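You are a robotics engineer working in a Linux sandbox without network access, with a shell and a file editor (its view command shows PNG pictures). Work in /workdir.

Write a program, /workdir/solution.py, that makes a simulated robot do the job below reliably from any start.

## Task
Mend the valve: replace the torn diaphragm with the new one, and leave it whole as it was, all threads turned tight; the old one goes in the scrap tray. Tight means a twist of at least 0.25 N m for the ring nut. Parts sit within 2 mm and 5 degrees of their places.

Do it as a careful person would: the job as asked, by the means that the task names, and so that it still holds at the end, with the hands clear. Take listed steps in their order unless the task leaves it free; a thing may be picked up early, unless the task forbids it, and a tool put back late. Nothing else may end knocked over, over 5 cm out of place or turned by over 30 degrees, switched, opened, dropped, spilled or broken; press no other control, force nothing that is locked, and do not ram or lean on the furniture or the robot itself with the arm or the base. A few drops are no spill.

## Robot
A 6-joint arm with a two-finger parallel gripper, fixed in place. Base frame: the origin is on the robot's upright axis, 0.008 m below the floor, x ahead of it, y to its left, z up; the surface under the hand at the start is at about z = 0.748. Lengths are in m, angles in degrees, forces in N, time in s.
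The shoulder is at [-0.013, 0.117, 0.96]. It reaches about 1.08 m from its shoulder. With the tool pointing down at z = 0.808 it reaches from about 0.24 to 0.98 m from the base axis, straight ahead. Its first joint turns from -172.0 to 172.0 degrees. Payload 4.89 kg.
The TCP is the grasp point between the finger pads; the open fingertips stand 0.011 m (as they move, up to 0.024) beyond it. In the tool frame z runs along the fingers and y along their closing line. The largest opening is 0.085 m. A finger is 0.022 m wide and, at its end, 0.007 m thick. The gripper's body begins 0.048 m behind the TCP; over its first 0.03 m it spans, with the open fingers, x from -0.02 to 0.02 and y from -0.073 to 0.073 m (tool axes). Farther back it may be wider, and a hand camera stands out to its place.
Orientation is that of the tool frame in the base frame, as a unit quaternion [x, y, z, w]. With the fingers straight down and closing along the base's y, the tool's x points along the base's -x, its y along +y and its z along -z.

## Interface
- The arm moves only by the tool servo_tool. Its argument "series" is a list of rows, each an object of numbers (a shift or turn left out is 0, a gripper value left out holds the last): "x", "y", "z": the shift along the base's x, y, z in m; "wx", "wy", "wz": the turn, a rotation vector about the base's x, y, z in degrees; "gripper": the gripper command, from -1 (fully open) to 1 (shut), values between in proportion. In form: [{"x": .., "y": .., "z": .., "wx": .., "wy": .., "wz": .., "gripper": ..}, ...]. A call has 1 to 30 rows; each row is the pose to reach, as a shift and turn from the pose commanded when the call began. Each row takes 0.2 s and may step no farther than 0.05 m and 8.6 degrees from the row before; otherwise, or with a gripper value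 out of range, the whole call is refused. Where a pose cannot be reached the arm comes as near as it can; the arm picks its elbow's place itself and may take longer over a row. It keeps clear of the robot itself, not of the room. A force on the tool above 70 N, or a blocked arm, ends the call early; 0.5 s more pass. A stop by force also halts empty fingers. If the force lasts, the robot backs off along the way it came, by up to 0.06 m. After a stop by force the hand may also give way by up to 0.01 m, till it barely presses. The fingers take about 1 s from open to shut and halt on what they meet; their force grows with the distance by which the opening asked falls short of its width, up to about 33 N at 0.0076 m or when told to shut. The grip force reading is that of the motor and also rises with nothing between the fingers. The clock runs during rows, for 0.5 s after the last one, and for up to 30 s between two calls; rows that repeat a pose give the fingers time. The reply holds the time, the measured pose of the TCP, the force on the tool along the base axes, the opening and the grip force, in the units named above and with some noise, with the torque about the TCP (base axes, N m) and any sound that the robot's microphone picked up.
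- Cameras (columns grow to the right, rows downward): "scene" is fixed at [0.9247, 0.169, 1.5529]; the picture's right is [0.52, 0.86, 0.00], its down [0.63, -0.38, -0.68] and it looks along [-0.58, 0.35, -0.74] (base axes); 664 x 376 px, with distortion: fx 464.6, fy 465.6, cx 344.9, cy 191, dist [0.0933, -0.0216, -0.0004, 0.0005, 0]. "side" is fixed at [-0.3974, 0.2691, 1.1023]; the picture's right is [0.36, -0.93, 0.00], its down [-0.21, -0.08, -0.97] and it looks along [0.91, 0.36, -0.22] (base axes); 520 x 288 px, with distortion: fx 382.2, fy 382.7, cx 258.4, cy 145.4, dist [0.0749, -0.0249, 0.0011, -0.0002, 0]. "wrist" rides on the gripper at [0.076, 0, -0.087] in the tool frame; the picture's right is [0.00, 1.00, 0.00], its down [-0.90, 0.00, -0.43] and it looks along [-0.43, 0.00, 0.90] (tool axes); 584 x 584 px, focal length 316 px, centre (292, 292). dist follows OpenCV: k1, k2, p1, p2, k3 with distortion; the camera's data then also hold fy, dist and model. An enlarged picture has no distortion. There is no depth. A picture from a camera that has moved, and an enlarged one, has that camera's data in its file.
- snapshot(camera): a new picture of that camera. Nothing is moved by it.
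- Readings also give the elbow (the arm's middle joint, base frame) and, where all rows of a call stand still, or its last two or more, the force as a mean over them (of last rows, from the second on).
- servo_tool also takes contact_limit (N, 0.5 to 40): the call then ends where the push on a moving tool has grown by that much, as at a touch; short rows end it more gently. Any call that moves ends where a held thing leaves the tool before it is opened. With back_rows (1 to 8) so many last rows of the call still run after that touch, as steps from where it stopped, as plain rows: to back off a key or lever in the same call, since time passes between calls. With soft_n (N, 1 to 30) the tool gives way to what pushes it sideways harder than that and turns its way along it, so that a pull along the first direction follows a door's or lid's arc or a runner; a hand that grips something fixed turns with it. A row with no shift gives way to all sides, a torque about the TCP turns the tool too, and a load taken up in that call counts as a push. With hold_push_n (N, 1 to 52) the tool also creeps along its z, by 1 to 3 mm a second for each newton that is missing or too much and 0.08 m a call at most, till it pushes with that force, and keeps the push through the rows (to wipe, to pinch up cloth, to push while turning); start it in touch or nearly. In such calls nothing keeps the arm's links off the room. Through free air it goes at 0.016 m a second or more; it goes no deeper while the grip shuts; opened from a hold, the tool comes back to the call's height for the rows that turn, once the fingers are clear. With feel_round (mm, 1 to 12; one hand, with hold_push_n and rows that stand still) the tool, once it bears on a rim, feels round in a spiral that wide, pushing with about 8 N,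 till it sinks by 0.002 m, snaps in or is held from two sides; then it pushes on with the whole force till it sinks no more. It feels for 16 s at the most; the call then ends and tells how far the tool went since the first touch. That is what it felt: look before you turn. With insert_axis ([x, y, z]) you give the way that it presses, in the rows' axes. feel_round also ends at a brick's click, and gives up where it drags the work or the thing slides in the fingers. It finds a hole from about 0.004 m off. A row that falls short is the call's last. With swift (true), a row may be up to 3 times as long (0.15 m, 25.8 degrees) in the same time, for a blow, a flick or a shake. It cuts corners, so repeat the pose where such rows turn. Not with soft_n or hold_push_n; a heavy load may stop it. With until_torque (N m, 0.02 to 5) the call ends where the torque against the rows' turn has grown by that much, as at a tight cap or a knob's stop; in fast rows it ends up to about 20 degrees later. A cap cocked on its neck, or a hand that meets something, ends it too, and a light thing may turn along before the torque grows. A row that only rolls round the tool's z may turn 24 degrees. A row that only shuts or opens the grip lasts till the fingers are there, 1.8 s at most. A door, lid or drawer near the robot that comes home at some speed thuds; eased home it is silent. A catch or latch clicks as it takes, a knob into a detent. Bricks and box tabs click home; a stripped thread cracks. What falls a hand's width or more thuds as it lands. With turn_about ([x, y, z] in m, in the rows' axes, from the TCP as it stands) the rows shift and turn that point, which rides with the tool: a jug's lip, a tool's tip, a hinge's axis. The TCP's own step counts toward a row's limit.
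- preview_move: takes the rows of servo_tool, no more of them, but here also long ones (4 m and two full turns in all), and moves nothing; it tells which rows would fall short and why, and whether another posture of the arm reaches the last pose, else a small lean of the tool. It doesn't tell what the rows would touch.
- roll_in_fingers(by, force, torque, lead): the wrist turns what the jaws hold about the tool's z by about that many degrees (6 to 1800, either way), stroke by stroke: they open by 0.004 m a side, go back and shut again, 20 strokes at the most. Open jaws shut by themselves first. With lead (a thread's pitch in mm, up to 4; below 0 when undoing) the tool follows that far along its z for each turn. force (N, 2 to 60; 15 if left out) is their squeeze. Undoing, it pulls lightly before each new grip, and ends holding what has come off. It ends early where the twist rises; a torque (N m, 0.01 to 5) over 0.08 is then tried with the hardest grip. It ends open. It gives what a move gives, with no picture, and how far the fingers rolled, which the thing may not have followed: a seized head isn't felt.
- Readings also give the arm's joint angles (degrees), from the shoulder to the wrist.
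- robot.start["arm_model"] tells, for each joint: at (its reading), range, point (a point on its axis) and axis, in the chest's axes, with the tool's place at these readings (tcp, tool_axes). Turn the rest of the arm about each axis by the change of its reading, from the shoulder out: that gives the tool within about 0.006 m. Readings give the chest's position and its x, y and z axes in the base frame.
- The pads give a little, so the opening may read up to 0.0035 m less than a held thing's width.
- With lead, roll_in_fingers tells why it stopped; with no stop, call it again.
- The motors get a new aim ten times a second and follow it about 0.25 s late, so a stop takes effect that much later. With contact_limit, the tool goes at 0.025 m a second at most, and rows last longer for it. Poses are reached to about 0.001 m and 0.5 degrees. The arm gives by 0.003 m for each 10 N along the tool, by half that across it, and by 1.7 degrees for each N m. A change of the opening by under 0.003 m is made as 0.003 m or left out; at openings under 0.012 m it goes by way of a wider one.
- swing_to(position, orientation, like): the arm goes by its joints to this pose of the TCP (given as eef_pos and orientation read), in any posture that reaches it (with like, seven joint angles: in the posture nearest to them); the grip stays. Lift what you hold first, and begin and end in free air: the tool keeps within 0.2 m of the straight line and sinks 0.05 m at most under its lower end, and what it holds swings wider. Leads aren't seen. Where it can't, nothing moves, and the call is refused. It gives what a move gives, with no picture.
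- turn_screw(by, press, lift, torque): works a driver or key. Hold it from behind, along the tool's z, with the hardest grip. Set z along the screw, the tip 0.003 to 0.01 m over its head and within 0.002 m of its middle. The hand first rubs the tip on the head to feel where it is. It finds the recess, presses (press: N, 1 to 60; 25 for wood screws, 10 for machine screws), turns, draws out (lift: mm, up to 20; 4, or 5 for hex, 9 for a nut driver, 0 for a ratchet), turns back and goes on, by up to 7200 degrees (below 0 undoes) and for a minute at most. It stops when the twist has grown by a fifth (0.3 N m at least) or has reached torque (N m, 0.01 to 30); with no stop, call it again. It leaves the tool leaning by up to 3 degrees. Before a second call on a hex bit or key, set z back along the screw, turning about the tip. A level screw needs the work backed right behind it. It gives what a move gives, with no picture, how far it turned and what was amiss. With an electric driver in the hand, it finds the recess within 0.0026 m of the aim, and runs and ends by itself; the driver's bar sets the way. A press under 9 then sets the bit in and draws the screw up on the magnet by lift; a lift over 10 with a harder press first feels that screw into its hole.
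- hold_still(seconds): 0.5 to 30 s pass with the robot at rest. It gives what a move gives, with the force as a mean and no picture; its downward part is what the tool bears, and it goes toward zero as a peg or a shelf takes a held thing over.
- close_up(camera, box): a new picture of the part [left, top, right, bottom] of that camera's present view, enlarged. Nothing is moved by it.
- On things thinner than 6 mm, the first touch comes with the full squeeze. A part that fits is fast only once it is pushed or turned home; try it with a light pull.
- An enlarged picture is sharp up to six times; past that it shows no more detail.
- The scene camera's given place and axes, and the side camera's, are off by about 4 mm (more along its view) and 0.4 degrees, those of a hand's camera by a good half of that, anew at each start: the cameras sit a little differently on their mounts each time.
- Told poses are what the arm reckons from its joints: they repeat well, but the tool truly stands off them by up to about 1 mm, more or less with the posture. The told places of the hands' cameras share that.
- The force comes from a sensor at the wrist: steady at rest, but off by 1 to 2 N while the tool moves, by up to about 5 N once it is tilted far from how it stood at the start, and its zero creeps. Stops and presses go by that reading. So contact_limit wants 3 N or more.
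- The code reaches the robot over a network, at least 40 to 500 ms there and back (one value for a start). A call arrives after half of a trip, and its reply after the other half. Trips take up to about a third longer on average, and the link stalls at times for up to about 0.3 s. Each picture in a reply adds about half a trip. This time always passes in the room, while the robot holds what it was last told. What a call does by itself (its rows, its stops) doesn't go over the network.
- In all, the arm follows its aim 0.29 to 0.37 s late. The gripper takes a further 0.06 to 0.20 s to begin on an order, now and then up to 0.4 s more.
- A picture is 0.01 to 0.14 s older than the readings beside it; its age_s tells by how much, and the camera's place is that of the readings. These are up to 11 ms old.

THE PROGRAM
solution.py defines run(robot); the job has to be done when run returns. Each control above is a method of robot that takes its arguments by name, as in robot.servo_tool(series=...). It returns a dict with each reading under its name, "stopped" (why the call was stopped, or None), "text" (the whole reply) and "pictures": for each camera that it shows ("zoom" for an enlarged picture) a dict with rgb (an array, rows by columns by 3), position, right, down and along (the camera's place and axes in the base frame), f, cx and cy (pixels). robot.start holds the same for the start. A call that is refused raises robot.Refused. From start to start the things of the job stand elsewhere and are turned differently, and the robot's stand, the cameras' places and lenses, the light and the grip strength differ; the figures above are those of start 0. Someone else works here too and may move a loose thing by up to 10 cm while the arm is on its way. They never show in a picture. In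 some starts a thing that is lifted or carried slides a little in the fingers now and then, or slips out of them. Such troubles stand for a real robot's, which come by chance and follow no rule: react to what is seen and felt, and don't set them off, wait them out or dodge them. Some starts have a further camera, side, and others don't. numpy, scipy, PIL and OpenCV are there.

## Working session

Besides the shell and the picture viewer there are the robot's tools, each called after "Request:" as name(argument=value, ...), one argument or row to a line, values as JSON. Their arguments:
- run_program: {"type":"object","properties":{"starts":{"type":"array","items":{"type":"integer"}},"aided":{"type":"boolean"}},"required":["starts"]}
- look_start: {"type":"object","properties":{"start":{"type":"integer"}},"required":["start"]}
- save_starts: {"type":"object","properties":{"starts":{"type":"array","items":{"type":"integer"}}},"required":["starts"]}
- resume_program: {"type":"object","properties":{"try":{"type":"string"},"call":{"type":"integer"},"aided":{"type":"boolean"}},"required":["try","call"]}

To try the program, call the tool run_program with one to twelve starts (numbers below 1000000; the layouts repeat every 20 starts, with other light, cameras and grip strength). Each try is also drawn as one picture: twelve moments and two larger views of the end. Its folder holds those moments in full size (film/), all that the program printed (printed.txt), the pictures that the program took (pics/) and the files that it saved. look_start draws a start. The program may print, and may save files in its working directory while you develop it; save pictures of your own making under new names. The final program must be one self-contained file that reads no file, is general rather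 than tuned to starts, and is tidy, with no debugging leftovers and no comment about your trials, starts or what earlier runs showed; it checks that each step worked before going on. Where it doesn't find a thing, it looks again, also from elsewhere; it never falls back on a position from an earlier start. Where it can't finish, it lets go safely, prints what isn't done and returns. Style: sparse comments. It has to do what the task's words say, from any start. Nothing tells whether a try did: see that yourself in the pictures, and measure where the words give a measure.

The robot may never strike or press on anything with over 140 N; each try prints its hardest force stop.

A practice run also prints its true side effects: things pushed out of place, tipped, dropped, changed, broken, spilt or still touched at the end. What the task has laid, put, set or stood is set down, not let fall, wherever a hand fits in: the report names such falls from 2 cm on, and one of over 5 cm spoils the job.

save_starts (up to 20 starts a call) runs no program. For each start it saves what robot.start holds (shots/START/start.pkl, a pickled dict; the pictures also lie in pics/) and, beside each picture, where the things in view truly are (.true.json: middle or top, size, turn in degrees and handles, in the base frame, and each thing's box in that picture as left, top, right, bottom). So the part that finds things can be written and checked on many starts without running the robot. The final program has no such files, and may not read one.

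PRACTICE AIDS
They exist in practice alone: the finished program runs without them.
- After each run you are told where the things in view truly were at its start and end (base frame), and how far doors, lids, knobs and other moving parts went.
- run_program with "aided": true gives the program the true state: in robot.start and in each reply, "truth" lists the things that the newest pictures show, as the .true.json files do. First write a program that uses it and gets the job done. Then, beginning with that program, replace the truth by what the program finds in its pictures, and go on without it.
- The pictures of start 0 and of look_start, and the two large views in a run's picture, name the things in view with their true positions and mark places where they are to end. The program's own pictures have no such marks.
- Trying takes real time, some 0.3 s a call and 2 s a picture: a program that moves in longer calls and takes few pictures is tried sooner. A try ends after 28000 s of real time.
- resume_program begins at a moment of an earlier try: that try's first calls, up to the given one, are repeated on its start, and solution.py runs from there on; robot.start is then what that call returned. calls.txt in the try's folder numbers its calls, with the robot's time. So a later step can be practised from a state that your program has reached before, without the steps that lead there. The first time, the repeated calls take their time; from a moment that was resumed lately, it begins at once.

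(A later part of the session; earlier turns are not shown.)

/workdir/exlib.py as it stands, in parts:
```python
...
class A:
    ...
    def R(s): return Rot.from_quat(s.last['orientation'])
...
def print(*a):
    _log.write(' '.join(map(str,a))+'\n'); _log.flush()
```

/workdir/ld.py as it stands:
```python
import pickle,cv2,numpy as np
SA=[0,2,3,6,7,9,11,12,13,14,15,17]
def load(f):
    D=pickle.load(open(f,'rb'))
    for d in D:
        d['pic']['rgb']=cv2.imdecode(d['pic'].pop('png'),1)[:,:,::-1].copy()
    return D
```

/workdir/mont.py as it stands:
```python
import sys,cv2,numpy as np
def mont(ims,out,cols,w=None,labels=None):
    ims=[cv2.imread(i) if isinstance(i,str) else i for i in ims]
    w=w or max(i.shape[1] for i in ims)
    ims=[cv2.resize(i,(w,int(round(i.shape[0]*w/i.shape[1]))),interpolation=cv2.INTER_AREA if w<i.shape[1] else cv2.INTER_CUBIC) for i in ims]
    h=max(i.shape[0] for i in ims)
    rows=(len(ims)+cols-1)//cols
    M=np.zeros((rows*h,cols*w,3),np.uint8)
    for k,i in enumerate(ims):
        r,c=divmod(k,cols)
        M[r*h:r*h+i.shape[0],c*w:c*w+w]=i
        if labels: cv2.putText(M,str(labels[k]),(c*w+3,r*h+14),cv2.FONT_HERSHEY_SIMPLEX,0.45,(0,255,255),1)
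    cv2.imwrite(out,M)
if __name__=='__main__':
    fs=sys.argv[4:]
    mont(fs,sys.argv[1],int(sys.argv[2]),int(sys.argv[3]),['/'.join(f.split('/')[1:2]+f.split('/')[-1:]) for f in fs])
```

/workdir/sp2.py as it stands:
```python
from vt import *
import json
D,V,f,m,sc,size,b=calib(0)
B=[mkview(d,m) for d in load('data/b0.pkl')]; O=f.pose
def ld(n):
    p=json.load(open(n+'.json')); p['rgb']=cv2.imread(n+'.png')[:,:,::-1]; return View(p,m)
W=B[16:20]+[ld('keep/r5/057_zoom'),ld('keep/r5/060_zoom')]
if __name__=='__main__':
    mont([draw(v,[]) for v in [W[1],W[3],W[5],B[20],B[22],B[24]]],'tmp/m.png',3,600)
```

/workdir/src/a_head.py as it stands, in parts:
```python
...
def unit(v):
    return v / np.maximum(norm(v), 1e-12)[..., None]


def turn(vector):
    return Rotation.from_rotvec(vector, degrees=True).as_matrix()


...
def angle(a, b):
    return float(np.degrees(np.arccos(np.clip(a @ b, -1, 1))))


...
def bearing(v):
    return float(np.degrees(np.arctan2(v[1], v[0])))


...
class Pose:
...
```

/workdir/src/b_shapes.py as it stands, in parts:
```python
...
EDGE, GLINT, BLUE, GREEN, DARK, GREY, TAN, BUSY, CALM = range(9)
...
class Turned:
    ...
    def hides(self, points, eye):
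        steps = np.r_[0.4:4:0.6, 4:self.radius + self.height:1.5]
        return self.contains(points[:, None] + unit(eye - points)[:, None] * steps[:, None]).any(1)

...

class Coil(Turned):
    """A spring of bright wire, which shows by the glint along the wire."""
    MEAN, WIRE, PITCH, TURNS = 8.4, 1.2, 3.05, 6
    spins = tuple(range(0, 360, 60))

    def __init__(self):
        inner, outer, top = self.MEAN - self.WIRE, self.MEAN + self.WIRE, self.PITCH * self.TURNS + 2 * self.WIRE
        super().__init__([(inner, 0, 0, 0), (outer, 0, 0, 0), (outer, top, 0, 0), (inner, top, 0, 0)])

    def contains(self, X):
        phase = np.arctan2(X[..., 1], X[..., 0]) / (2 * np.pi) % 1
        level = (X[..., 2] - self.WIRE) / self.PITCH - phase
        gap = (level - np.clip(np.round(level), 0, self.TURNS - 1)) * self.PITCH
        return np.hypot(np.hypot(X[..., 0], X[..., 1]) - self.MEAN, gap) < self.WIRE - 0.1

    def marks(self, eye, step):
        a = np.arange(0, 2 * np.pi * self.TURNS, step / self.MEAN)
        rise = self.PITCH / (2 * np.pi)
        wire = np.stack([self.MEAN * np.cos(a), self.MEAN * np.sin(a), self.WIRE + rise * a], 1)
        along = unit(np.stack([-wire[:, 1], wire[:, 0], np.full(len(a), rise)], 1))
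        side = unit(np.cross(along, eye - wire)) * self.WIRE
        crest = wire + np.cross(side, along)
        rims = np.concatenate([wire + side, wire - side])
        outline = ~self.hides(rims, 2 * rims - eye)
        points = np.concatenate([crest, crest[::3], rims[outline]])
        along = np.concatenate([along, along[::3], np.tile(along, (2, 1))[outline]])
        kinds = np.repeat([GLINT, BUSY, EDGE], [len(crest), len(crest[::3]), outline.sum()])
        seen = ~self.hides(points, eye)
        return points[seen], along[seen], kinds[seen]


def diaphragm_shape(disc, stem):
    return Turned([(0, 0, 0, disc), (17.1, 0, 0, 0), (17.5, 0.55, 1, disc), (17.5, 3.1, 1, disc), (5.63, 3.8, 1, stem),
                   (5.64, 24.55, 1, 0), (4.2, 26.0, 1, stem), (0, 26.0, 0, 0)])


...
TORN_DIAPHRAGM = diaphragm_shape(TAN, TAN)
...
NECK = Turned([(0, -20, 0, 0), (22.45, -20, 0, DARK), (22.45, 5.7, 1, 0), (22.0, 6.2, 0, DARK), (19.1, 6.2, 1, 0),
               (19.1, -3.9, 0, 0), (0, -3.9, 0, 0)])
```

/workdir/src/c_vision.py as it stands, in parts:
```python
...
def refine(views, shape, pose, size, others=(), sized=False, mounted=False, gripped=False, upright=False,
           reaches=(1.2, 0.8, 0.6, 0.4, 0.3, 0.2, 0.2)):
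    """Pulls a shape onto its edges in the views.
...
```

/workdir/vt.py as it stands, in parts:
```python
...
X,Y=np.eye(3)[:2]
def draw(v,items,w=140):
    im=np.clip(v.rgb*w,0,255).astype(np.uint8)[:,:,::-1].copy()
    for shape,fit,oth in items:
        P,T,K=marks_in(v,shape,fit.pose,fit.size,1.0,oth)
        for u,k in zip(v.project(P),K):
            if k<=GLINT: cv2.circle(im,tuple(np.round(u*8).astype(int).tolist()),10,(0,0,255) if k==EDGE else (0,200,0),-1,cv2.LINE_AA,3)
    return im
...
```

View /workdir/tmp/m.png

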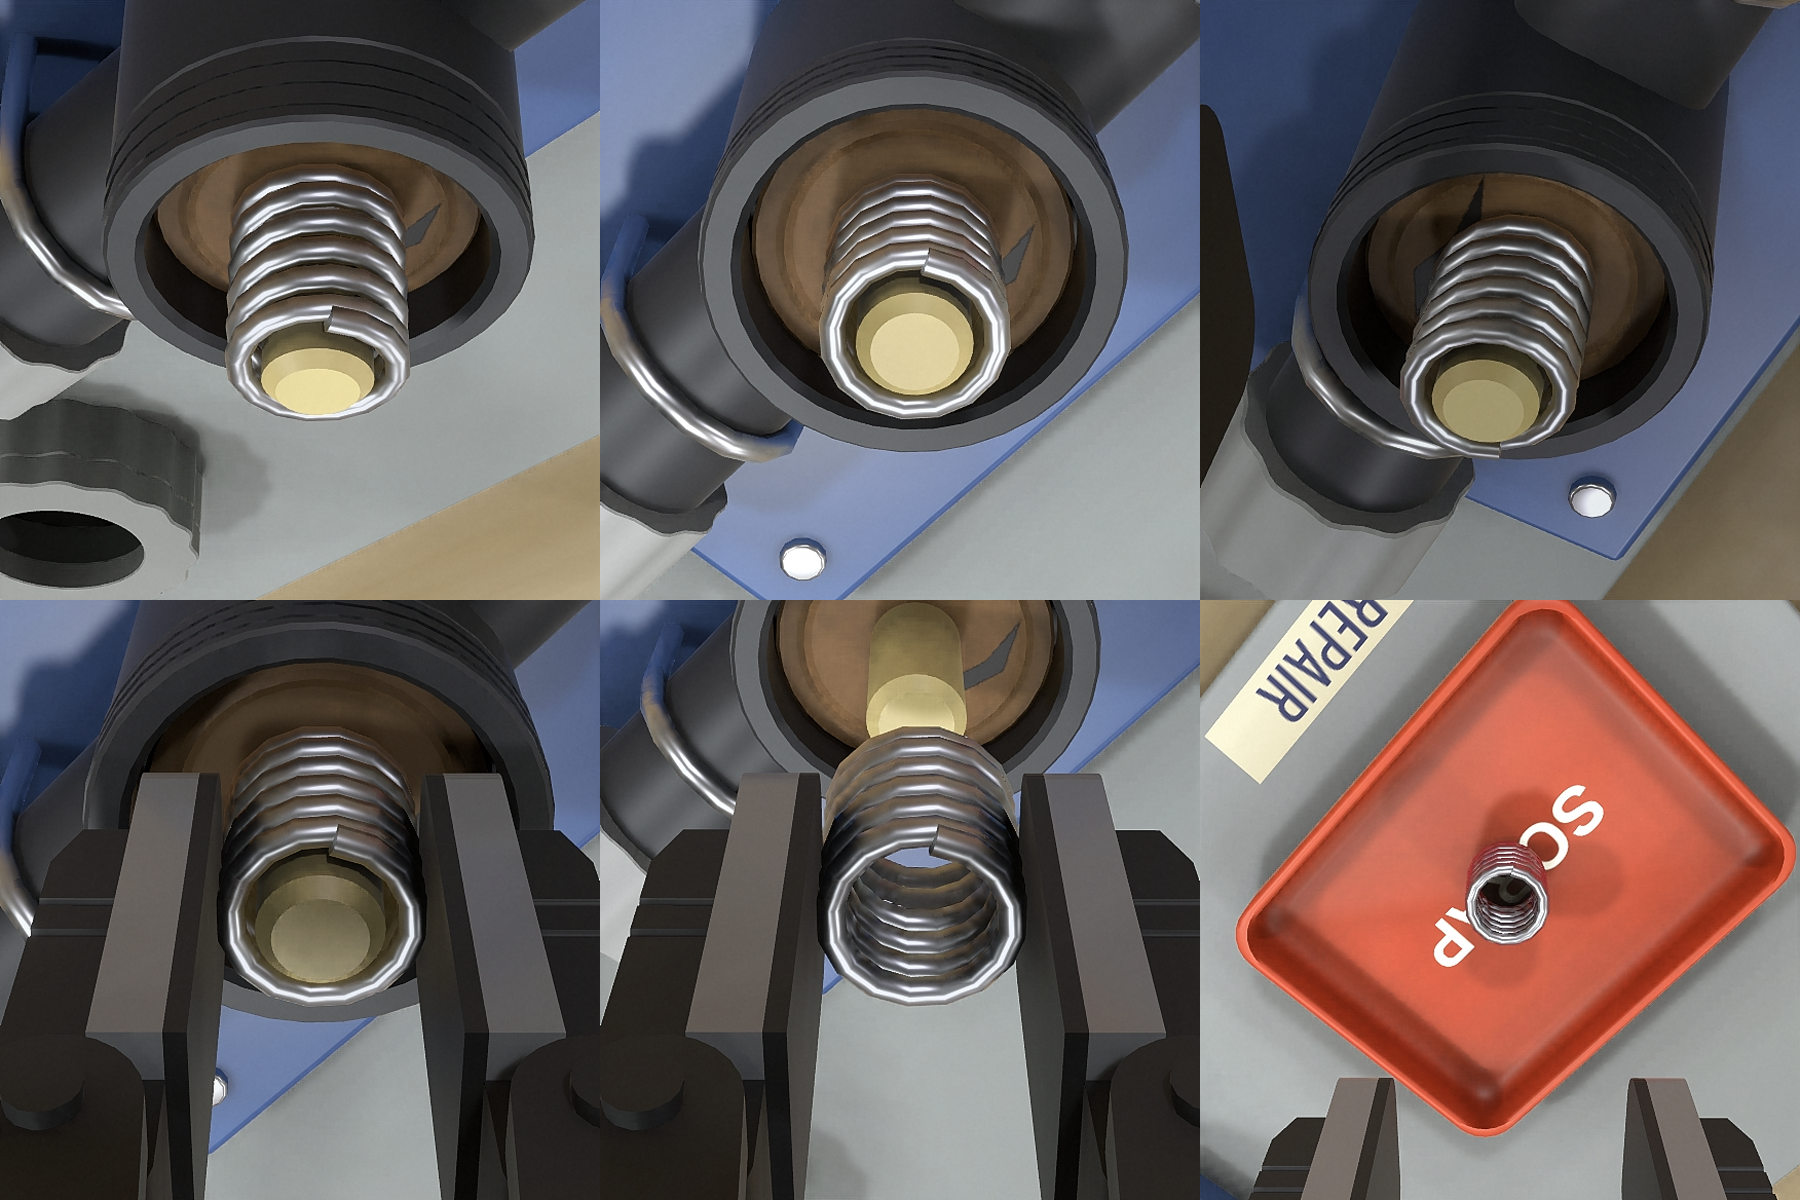

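```bash
cd /workdir && python - <<'E'
import re
s=open('src/b_shapes.py').read()
a=s.index('class Coil'); b=s.index('def diaphragm_shape')
s=s[:a]+'''class Coil(Turned):
    """A spring of bright wire with closed ends, which shows by the glint along the wire."""
    MEAN, WIRE = 8.4, 1.2
    TURNS, LEVELS = (0, 0.7, 5.4, 6.1), (1.2, 1.9, 18.6, 19.3)
    spins = tuple(range(0, 360, 60))

    def __init__(self):
        inner, outer, top = self.MEAN - self.WIRE, self.MEAN + self.WIRE, self.LEVELS[-1] + self.WIRE
        super().__init__([(inner, 0, 0, 0), (outer, 0, 0, 0), (outer, top, 0, 0), (inner, top, 0, 0)])

    def contains(self, X):
        phase = np.arctan2(X[..., 1], X[..., 0]) / (2 * np.pi) % 1
        lap = np.round(np.interp(X[..., 2], self.LEVELS, self.TURNS) - phase)
        gap = X[..., 2] - np.interp(lap + phase, self.TURNS, self.LEVELS)
        return np.hypot(np.hypot(X[..., 0], X[..., 1]) - self.MEAN, gap) < self.WIRE - 0.1

    def marks(self, eye, step):
        a = np.arange(0, 2 * np.pi * self.TURNS[-1], step / self.MEAN)
        wire = np.c_[self.MEAN * np.cos(a), self.MEAN * np.sin(a), np.interp(a / (2 * np.pi), self.TURNS, self.LEVELS)]
        along = unit(np.gradient(wire, axis=0))
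        side = unit(np.cross(along, eye - wire)) * self.WIRE
        crest = wire + np.cross(side, along)
        rims = np.concatenate([wire + side, wire - side])
        outline = ~self.hides(rims, 2 * rims - eye)
        points = np.concatenate([crest, crest[::3], rims[outline]])
        along = np.concatenate([along, along[::3], np.tile(along, (2, 1))[outline]])
        kinds = np.repeat([GLINT, BUSY, EDGE], [len(crest), len(crest[::3]), outline.sum()])
        seen = ~self.hides(points, eye)
        return points[seen], along[seen], kinds[seen]


'''+s[b:]
open('src/b_shapes.py','w').write(s)
E
cat > sp3.py <<'E'
from sp2 import *
import vt
from scipy.optimize import minimize
z=f.size
oth=[(NECK,O),(TORN_DIAPHRAGM,O+UP*-4*z)]
def mk(x):
    Coil.MEAN,Coil.WIRE=x[:2]; N,e,r,H=x[2:]; w=x[1]
    Coil.TURNS=(0,e,N-e,N); Coil.LEVELS=(w,w+r,H-w-r,H-w)
    return Coil()
def ev(x,show=False):
    S=mk(x); R=turn(UP*(38-360*x[2]))
    g=refine(W,S,Pose(O.p+UP*(20.4-x[5])*z,R),z,oth,upright=True,reaches=(.6,.4,.3,.2))
    h=refine(B[22:23],S,Pose(O.p+[-.0004,-.0003,.0395],R),z,gripped=True,reaches=(.8,.6,.4,.3,.2))
    if show:
        print(x,g.score,h.score,(g.pose.p-O.p)/z,bearing(g.pose.R[:,0]),(h.pose.p-O.p)/z,angle(h.pose.z,UP),bearing(h.pose.R[:,0]))
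        mont([draw(v,[(S,g,oth)]) for v in W[:5]]+[draw(B[22],[(S,h,[])])],'tmp/m.png',3,600)
    return -(2*g.score+h.score)/3
x0=np.array([8.4,1.2,6.1,.7,.7,20.5]); sc=np.array([.15,.1,.1,.2,.4,.5])
ev(x0,1)
r=minimize(lambda u:ev(x0+u*sc),np.zeros(6),method='Nelder-Mead',options=dict(maxfev=200,initial_simplex=np.r_[np.zeros((1,6)),np.eye(6)]))
ev(x0+r.x*sc,1)
E
time python sp3.py
```

```text
[ 8.4  1.2  6.1  0.7  0.7 20.5] 0.3119585789681638 0.35128130678360625 [-0.3  -0.03 -0.08] 3.0790181722946075 [ 0.98  1.15 36.15] 1.5143681163539646 12.213246502197277
[ 8.54  1.19  6.1   0.78  0.74 20.5 ] 0.35127324121381837 0.36684330671191545 [-0.51  0.28 -0.13] 15.002070578934136 [-0.37  0.17 38.48] 0.4383954174687786 9.248294250948744
real	0m28.014s
user	0m27.727s
sys	0m0.464s
```

View /workdir/tmp/m.png

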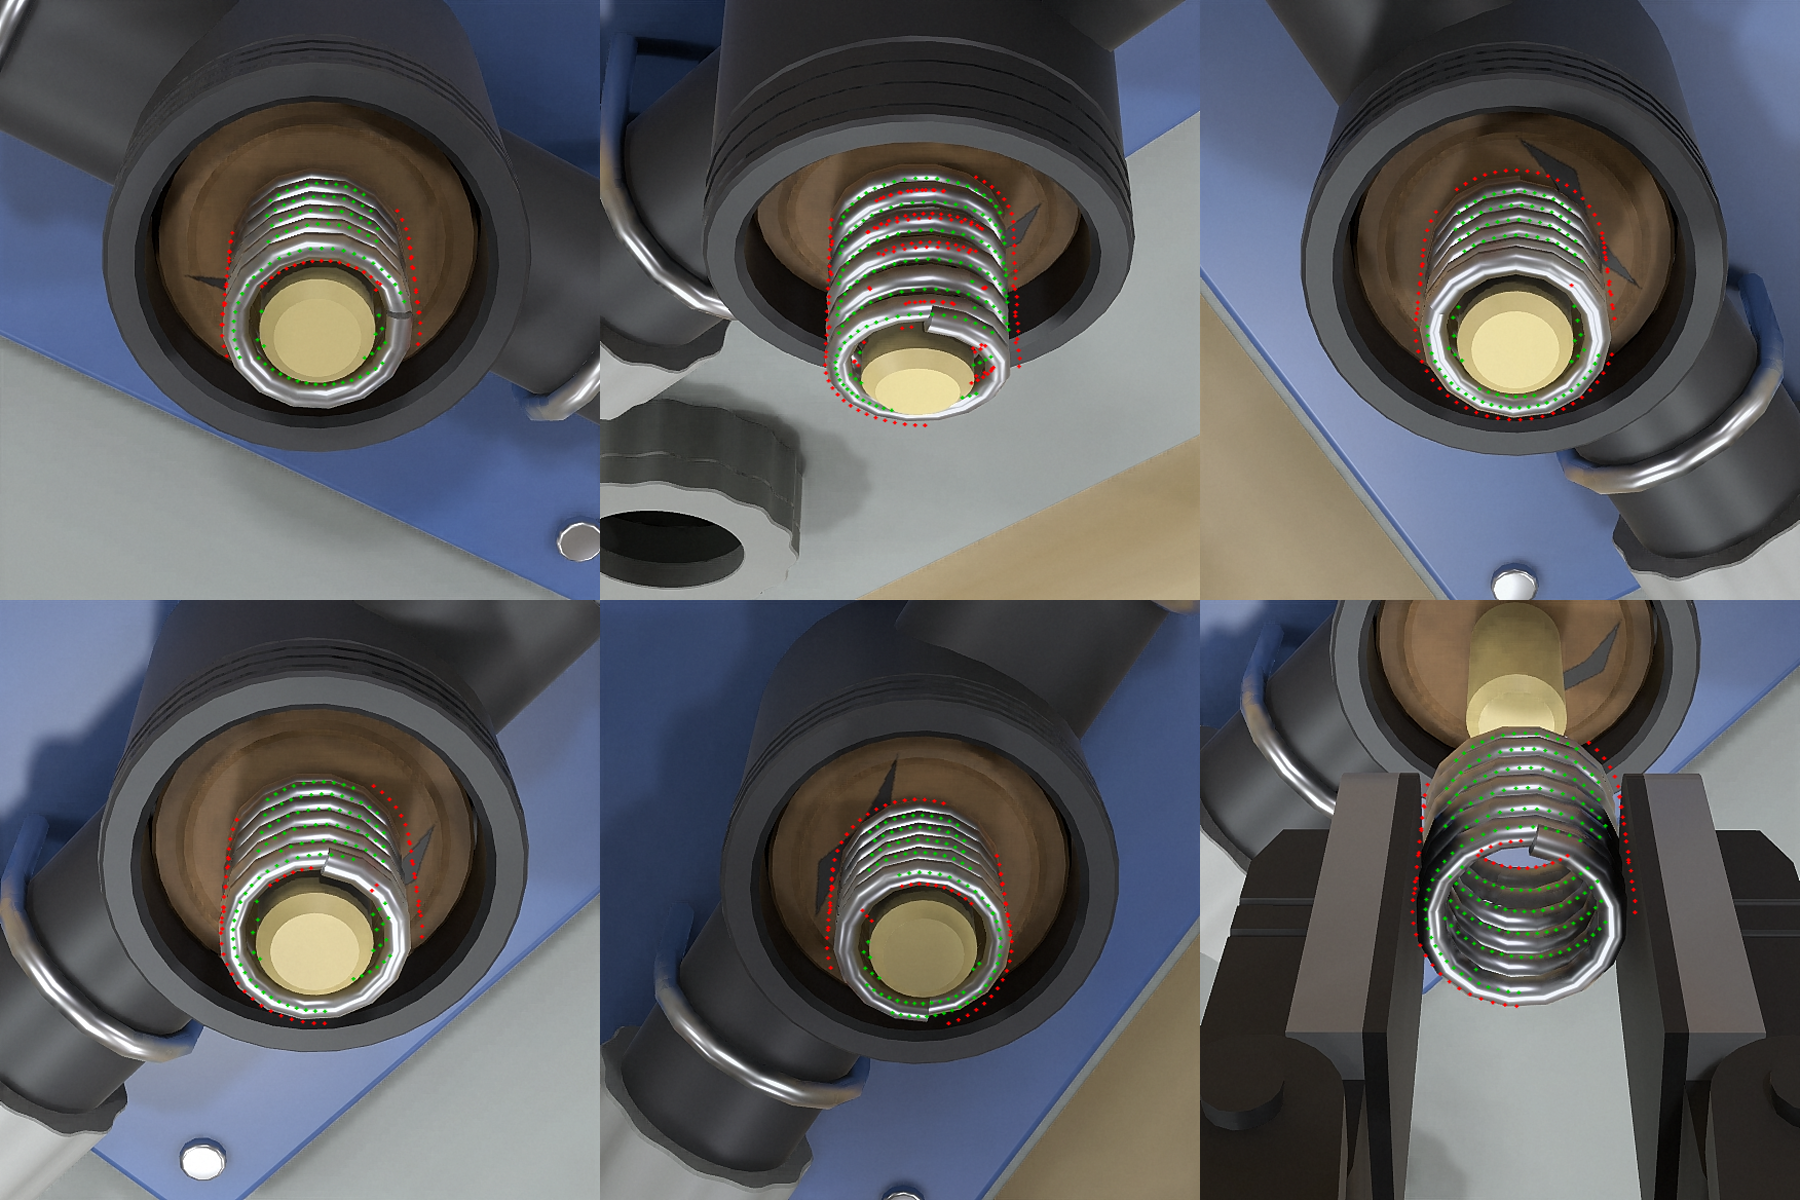

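```bash
cd /workdir && python - <<'E'
s=open('src/b_shapes.py').read()
s=s.replace('''        lap = np.round(np.interp(X[..., 2], self.LEVELS, self.TURNS) - phase)
''','''        lap = np.round(np.interp(X[..., 2], self.LEVELS, self.TURNS) - phase)
        lap = np.clip(lap, 0, np.floor(self.TURNS[-1] - phase))
''')
open('src/b_shapes.py','w').write(s)
E
time python sp3.py
```

```text
[ 8.4  1.2  6.1  0.7  0.7 20.5] 0.32777762421271595 0.3395552706909943 [-0.13 -0.03 -0.09] -2.429245708948663 [ 0.89  1.13 36.35] 0.35399543012891055 7.165114684502954
[ 7.89  1.37  5.71  1.64  1.16 21.36] 0.4995130863834004 0.5441717254576317 [ 0.08  0.05 -0.83] 144.2964143252194 [-0.02  0.21 38.09] 2.0002747552057523 138.38909942098755
real	0m29.866s
user	0m29.595s
sys	0m0.476s
```

View /workdir/tmp/m.png

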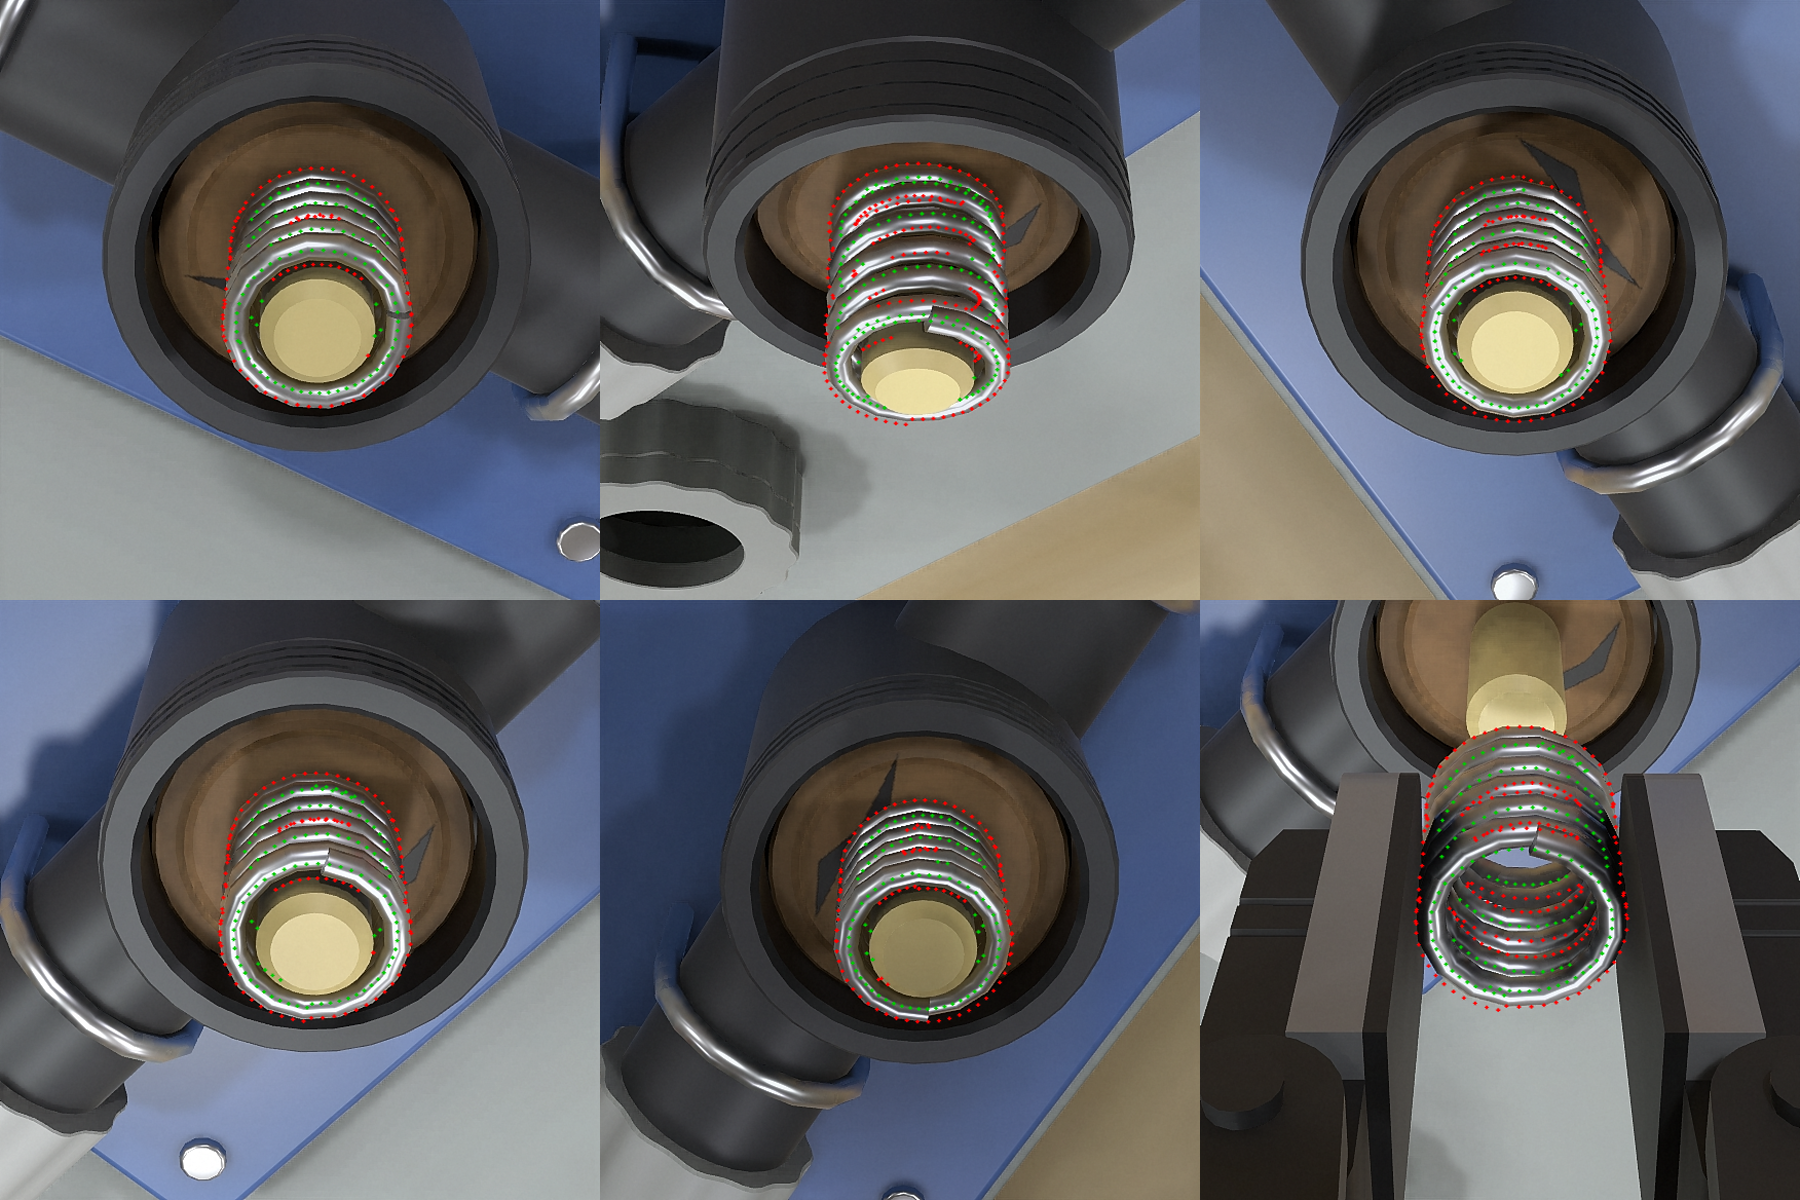

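```bash
cd /workdir && sed -i 's/^x0=np.array(\[8.4,1.2,6.1,.7,.7,20.5\]).*/import sys; x0=np.array(eval(sys.argv[1])); sc=np.array([.1,.07,.05,.15,.3,.4])/' sp3.py && for x in "[7.9,1.3,7.1,1,.5,21]" "[7.9,1.3,6.6,1,1,21]" "[7.9,1.3,6.1,.5,.1,20.7]" "[7.9,1.3,6.1,.75,.7,20.7]"; do python sp3.py "$x"; done
```

```text
[ 7.9  1.3  7.1  1.   0.5 21. ] 0.527530902473389 0.4737954570210504 [ 0.04 -0.02 -0.87] 6.6144072964797935 [-0.57 -0.37 39.71] 0.0818081313994689 8.67747892173294
[ 8.    1.3   7.1   1.    0.48 21.  ] 0.5459833533547459 0.4748684436092394 [ 0.02 -0.01 -0.78] 3.2738021370760446 [-0.16  0.06 38.78] 0.08979594866726044 8.610614124862195
[ 7.9  1.3  6.6  1.   1.  21. ] 0.49655864148427853 0.4519305947700337 [ 0.08  0.02 -0.48] 175.02164276417358 [-0.62 -0.42 40.02] 0.8872000308569151 176.53864981210782
[ 7.87  1.31  6.65  1.01  1.02 20.98] 0.5211396512816836 0.46591002060817366 [ 0.01 -0.08 -0.4 ] 155.7068319304841 [-0.86 -0.67 40.56] 0.7546100522531238 159.97239300269075
[ 7.9  1.3  6.1  0.5  0.1 20.7] 0.4329175197514282 0.3378918700953712 [ 0.    0.08 -0.07] -19.807560992218992 [-0.36 -0.15 39.46] 0.3488356683979296 0.546420571547028
[ 7.89  1.31  6.15  0.48  0.15 20.75] 0.4493609684646579 0.4168371614078866 [ 0.01  0.07 -0.11] -35.82175336708173 [ 0.12  0.5  38.2 ] 2.684764855153459 -21.69633675482666
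[ 7.9   1.3   6.1   0.75  0.7  20.7 ] 0.4278398130165292 0.45560915805761953 [0.03 0.08 0.03] -15.438232218074022 [ 0.14  0.5  38.68] 1.8835545304059667 -0.6786002917732702
[ 7.82  1.28  6.13  0.91  0.7  20.81] 0.453268612439042 0.47538368718029084 [ 0.11  0.13 -0.2 ] -20.339000065905793 [ 0.05  0.43 39.  ] 0.9391286329694754 -14.385115003171238
```

View /workdir/tmp/m.png

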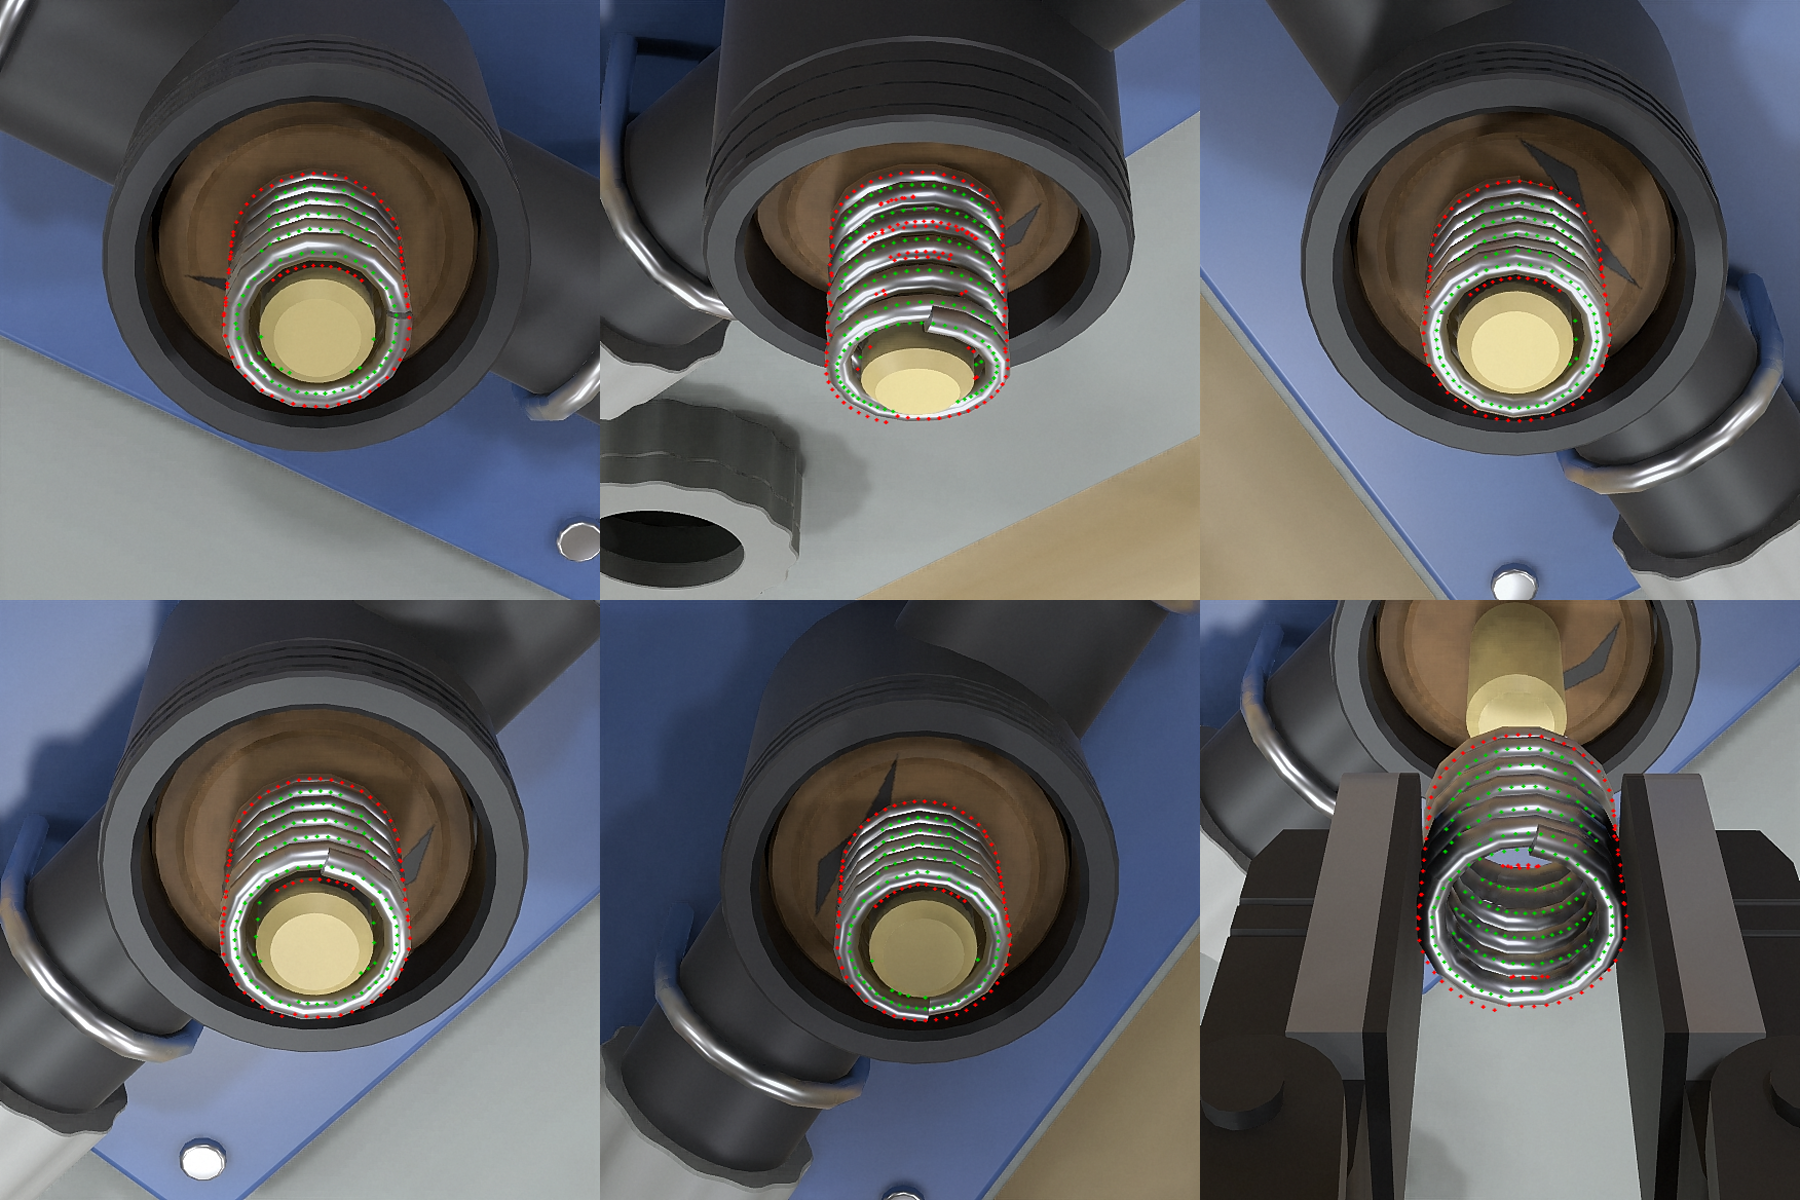

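```bash
cd /workdir && sed -i 's/(38-360/(216-360/' sp3.py && (for x in "[7.9,1.3,7.1,1,.7,21]" "[7.9,1.3,6.1,.5,.1,20.7]" ; do python sp3.py "$x"; done > tmp/o1 & for x in "[7.9,1.3,6.1,.75,.7,20.7]" "[7.9,1.3,6.6,.75,.4,21]"; do python sp3.py "$x"; done; wait; cat tmp/o1)
```

```text
[ 7.9   1.3   6.1   0.75  0.7  20.7 ] 0.518950941290127 0.47340778202822137 [ 0.01 -0.04 -0.6 ] -167.9767561244674 [-0.71 -0.52 40.19] 0.2055672940344205 -173.89623875703043
[ 7.97  1.4   6.09  0.68  0.54 20.73] 0.5642552952467658 0.4764088506879372 [-0.02  0.05 -0.63] -174.5629264038641 [-0.16  0.08 38.96] 0.20264860997378145 -169.32993090683814
[ 7.9   1.3   6.6   0.75  0.4  21.  ] 0.4670371471597168 0.4508841941696169 [ 0.09  0.08 -1.06] 24.262419552564758 [-0.62 -0.44 40.28] 2.4927655277111302 7.255528831471121
[ 7.89  1.51  6.61  0.69 -0.03 21.01] 0.5379693008548361 0.48462130285573407 [ 0.06  0.09 -1.21] 21.93815987213953 [ 0.37  0.63 38.15] 2.456120921217391 0.4604093030730077
[ 7.9  1.3  7.1  1.   0.7 21. ] 0.41967761208386944 0.41846177862144157 [ 0.11  0.08 -0.66] 164.38216222240158 [-0.13  0.04 38.35] 2.431409531019543 168.75578726811443
[ 7.83  1.46  7.33 -0.03  1.15 20.7 ] 0.4722390844473017 0.5911150153116385 [-0.04  0.03 -0.24] 97.69172015642954 [-0.01  0.22 39.91] 2.4714074374741477 97.56466199058981
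[ 7.9  1.3  6.1  0.5  0.1 20.7] 0.5006114686246116 0.47063948782538384 [ 0.04 -0.02 -0.48] -177.16146798260493 [-0.49 -0.27 39.65] 0.35347664452602295 -176.62335230727277
[ 8.02  1.34  6.08  0.51 -0.   20.59] 0.5634388780313043 0.48126641194060976 [-0.02  0.01 -0.6 ] -174.82225643349196 [ 0.15  0.38 38.3 ] 0.24276926656929185 -170.80497393316685
```

```bash
cd /workdir && sed -i 's/MEAN, WIRE = 8.4, 1.2/MEAN, WIRE = 7.98, 1.35/; s/TURNS, LEVELS = .*/TURNS, LEVELS = (0, 0.6, 5.49, 6.09), (1.35, 1.65, 19.0, 19.3)/' src/b_shapes.py && cat > lay.py <<'E'
import json,glob,numpy as np
np.set_printoptions(precision=3,suppress=True,linewidth=220)
for s in range(20):
    T={}
    for f in glob.glob(f'shots/{s}/pics/*.true.json'):
        d=json.load(open(f)); d=d if isinstance(d,list) else d.get('things',d)
        for t in d:
            if 'centre' in t: T[t['name']]=t
    if s==0: print(T['valve leaflet'],T['scrap tray'],list(T))
    b=T['sprinkler valve body']; c=np.array(b['centre']); y=np.radians(b.get('yaw',b.get('turn',0))); R=np.array([[np.cos(y),np.sin(y)],[-np.sin(y),np.cos(y)]])
    o=f"{s} s={b['size'][0]/.159:.2f} {c[:2]} y{np.degrees(y):.0f} "
    for n in ('valve repair board','scrap tray','valve leaflet','diaphragm'):
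        if n in T: t=T[n]; o+=f"|{R@(np.array(t['centre'])-c)[:2]}"+(f"{np.array(t['size'])} {t.get('yaw',t.get('turn',0))-np.degrees(y):.0f}" if n!='diaphragm' else '')
    print(o,[n for n in T if n not in('valve repair board','scrap tray','valve leaflet','diaphragm','sprinkler valve body','valve bonnet','ring nut')])
E
python lay.py; python mont.py tmp/m.png 4 480 $(for s in 1 3 4 5 6 8 9 10 11 13 14 16 17 18 19 12; do echo shots/$s/pics/000_scene.png; done)
```

```text
Traceback (most recent call last):
  File "/workdir/lay.py", line 9, in <module>
    if s==0: print(T['valve leaflet'],T['scrap tray'],list(T))
                   ~^^^^^^^^^^^^^^^^^
KeyError: 'valve leaflet'
```

View /workdir/tmp/m.png

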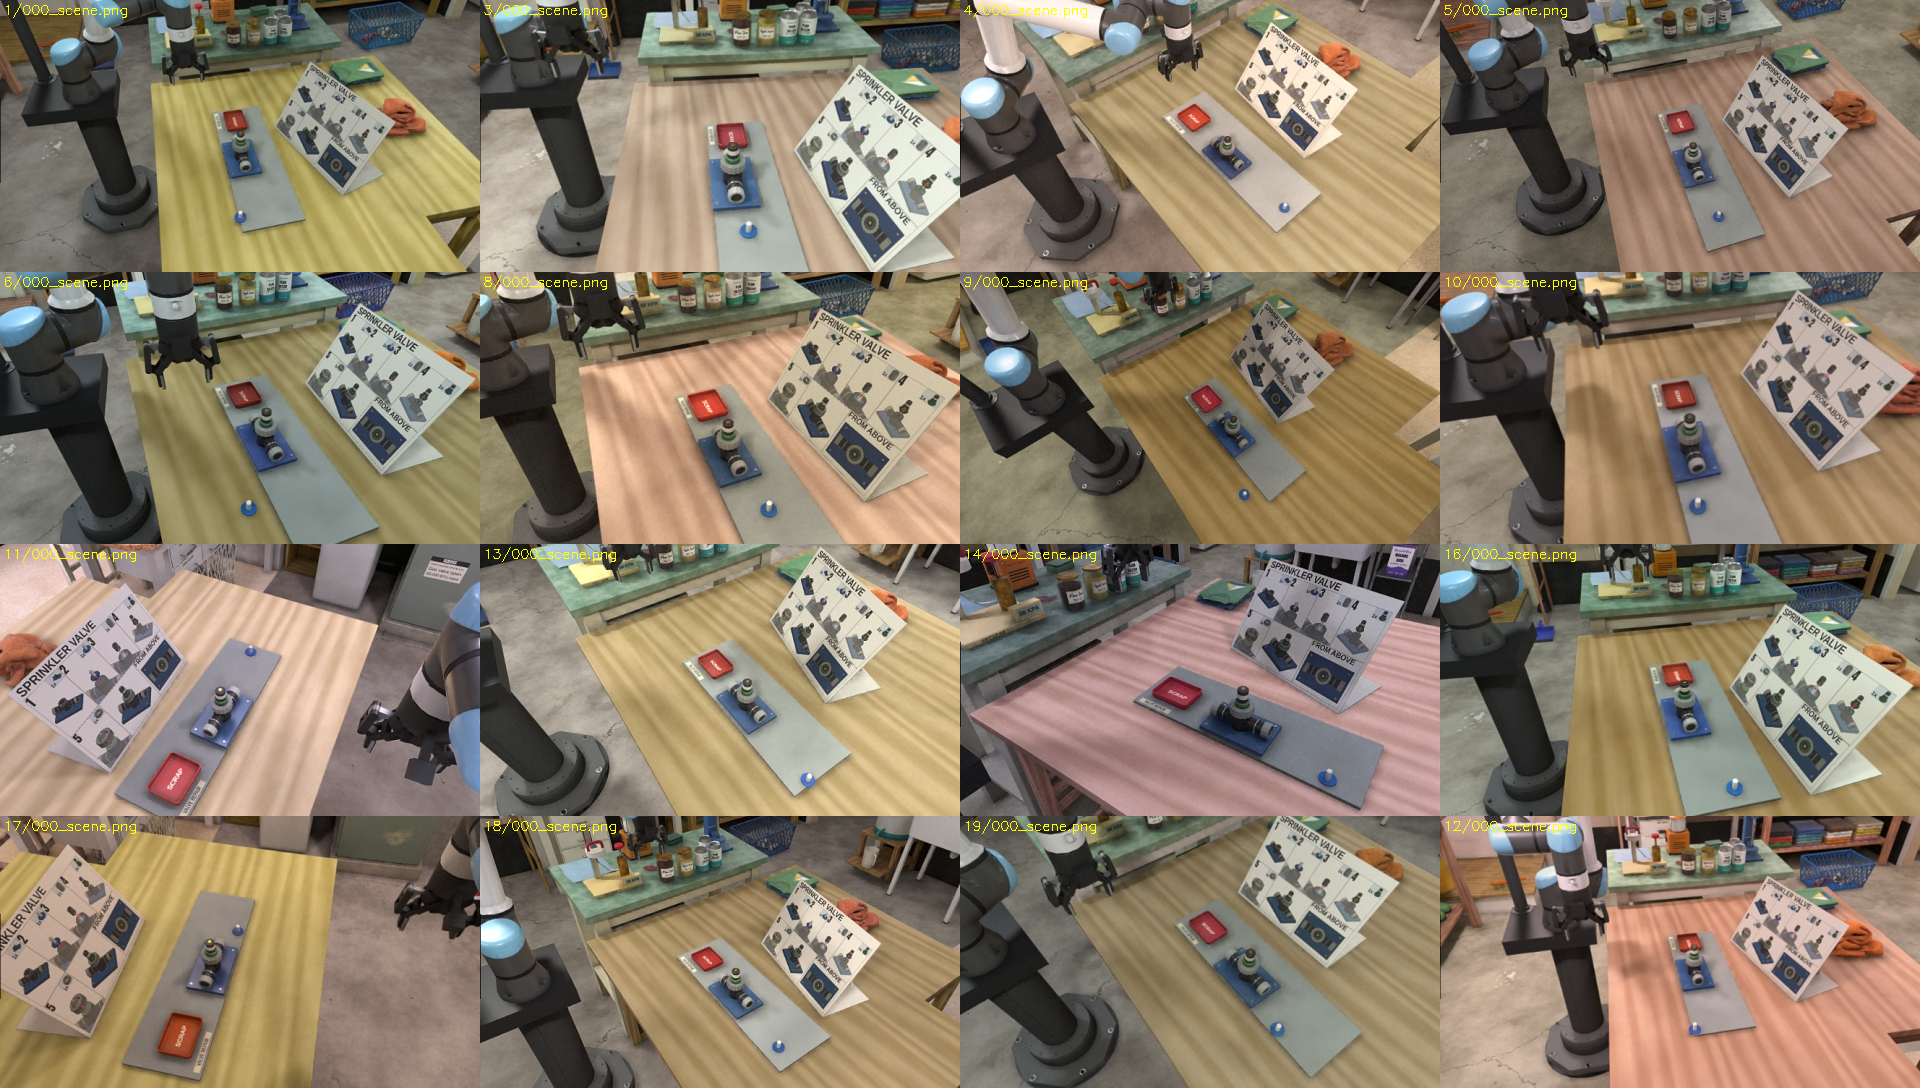

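```bash
cd /workdir && sed -i "s/print(T\['valve leaflet'\],/print(/" lay.py && python lay.py; cat > t1.py <<'E'
from vt import *
ims=[];L=[]
for s in (0,6,13,14):
    D=load(f'data/a{s}.pkl')
    for d in D:
        if d['tag'] in('scenez','over0','over90','tray'): ims.append(d['pic']['rgb'][:,:,::-1]); L.append(f"{s} {d['tag']} {np.round(d['pos'],2)}")
    print(D[-1]['truth'].get('valve leaflet'))
mont(ims,'tmp/m.png',4,440,L)
E
python t1.py
```

```text
{'name': 'scrap tray', 'centre': [0.229, 0.57, 0.767], 'size': [0.105, 0.083, 0.019], 'yaw': 2.0, 'tilt': 0, 'foot_top_z': [0.758, 0.776], 'box': [311, 145, 362, 187]} ['diaphragm', 'valve bonnet', 'ring nut', 'sprinkler valve body', 'scrap tray', 'valve repair board']
0 s=1.00 [0.428 0.557] y2 |[0.    0.039][0.569 0.196 0.01 ] 0|[-0.198  0.02 ][0.105 0.083 0.019] 0|[ 0.229 -0.075] []
1 s=1.13 [0.541 0.6  ] y1 |[-0.     0.041][0.617 0.208 0.008] 0|[-0.216  0.019][0.117 0.084 0.021] 0|[ 0.256 -0.056] []
2 s=1.08 [0.478 0.701] y5 |[-0.208  0.02 ][0.106 0.086 0.022] 0|[ 0.287 -0.067] []
{'name': 'valve leaflet', 'centre': [0.303, 0.884, 0.881], 'size': [0.42, 0.193, 0.265], 'yaw': -7.0, 'tilt': 0, 'foot_top_z': [0.748, 1.014]}
{'name': 'valve leaflet', 'centre': [0.349, 0.899, 0.863], 'size': [0.42, 0.193, 0.265], 'yaw': 5.0, 'tilt': 0, 'foot_top_z': [0.73, 0.996]}
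{'name': 'valve leaflet', 'centre': [0.473, 1.066, 0.865], 'size': [0.42, 0.193, 0.265], 'yaw': -11.0, 'tilt': 0, 'foot_top_z': [0.732, 0.998]}
{'name': 'valve leaflet', 'centre': [0.52, 0.891, 0.869], 'size': [0.42, 0.193, 0.265], 'yaw': -17.0, 'tilt': 0, 'foot_top_z': [0.736, 1.001]}Traceback (most recent call last):
  File "/workdir/lay.py", line 10, in <module>
    b=T['sprinkler valve body']; c=np.array(b['centre']); y=np.radians(b.get('yaw',b.get('turn',0))); R=np.array([[np.cos(y),np.sin(y)],[-np.sin(y),np.cos(y)]])
      ~^^^^^^^^^^^^^^^^^^^^^^^^
KeyError: 'sprinkler valve body'
```

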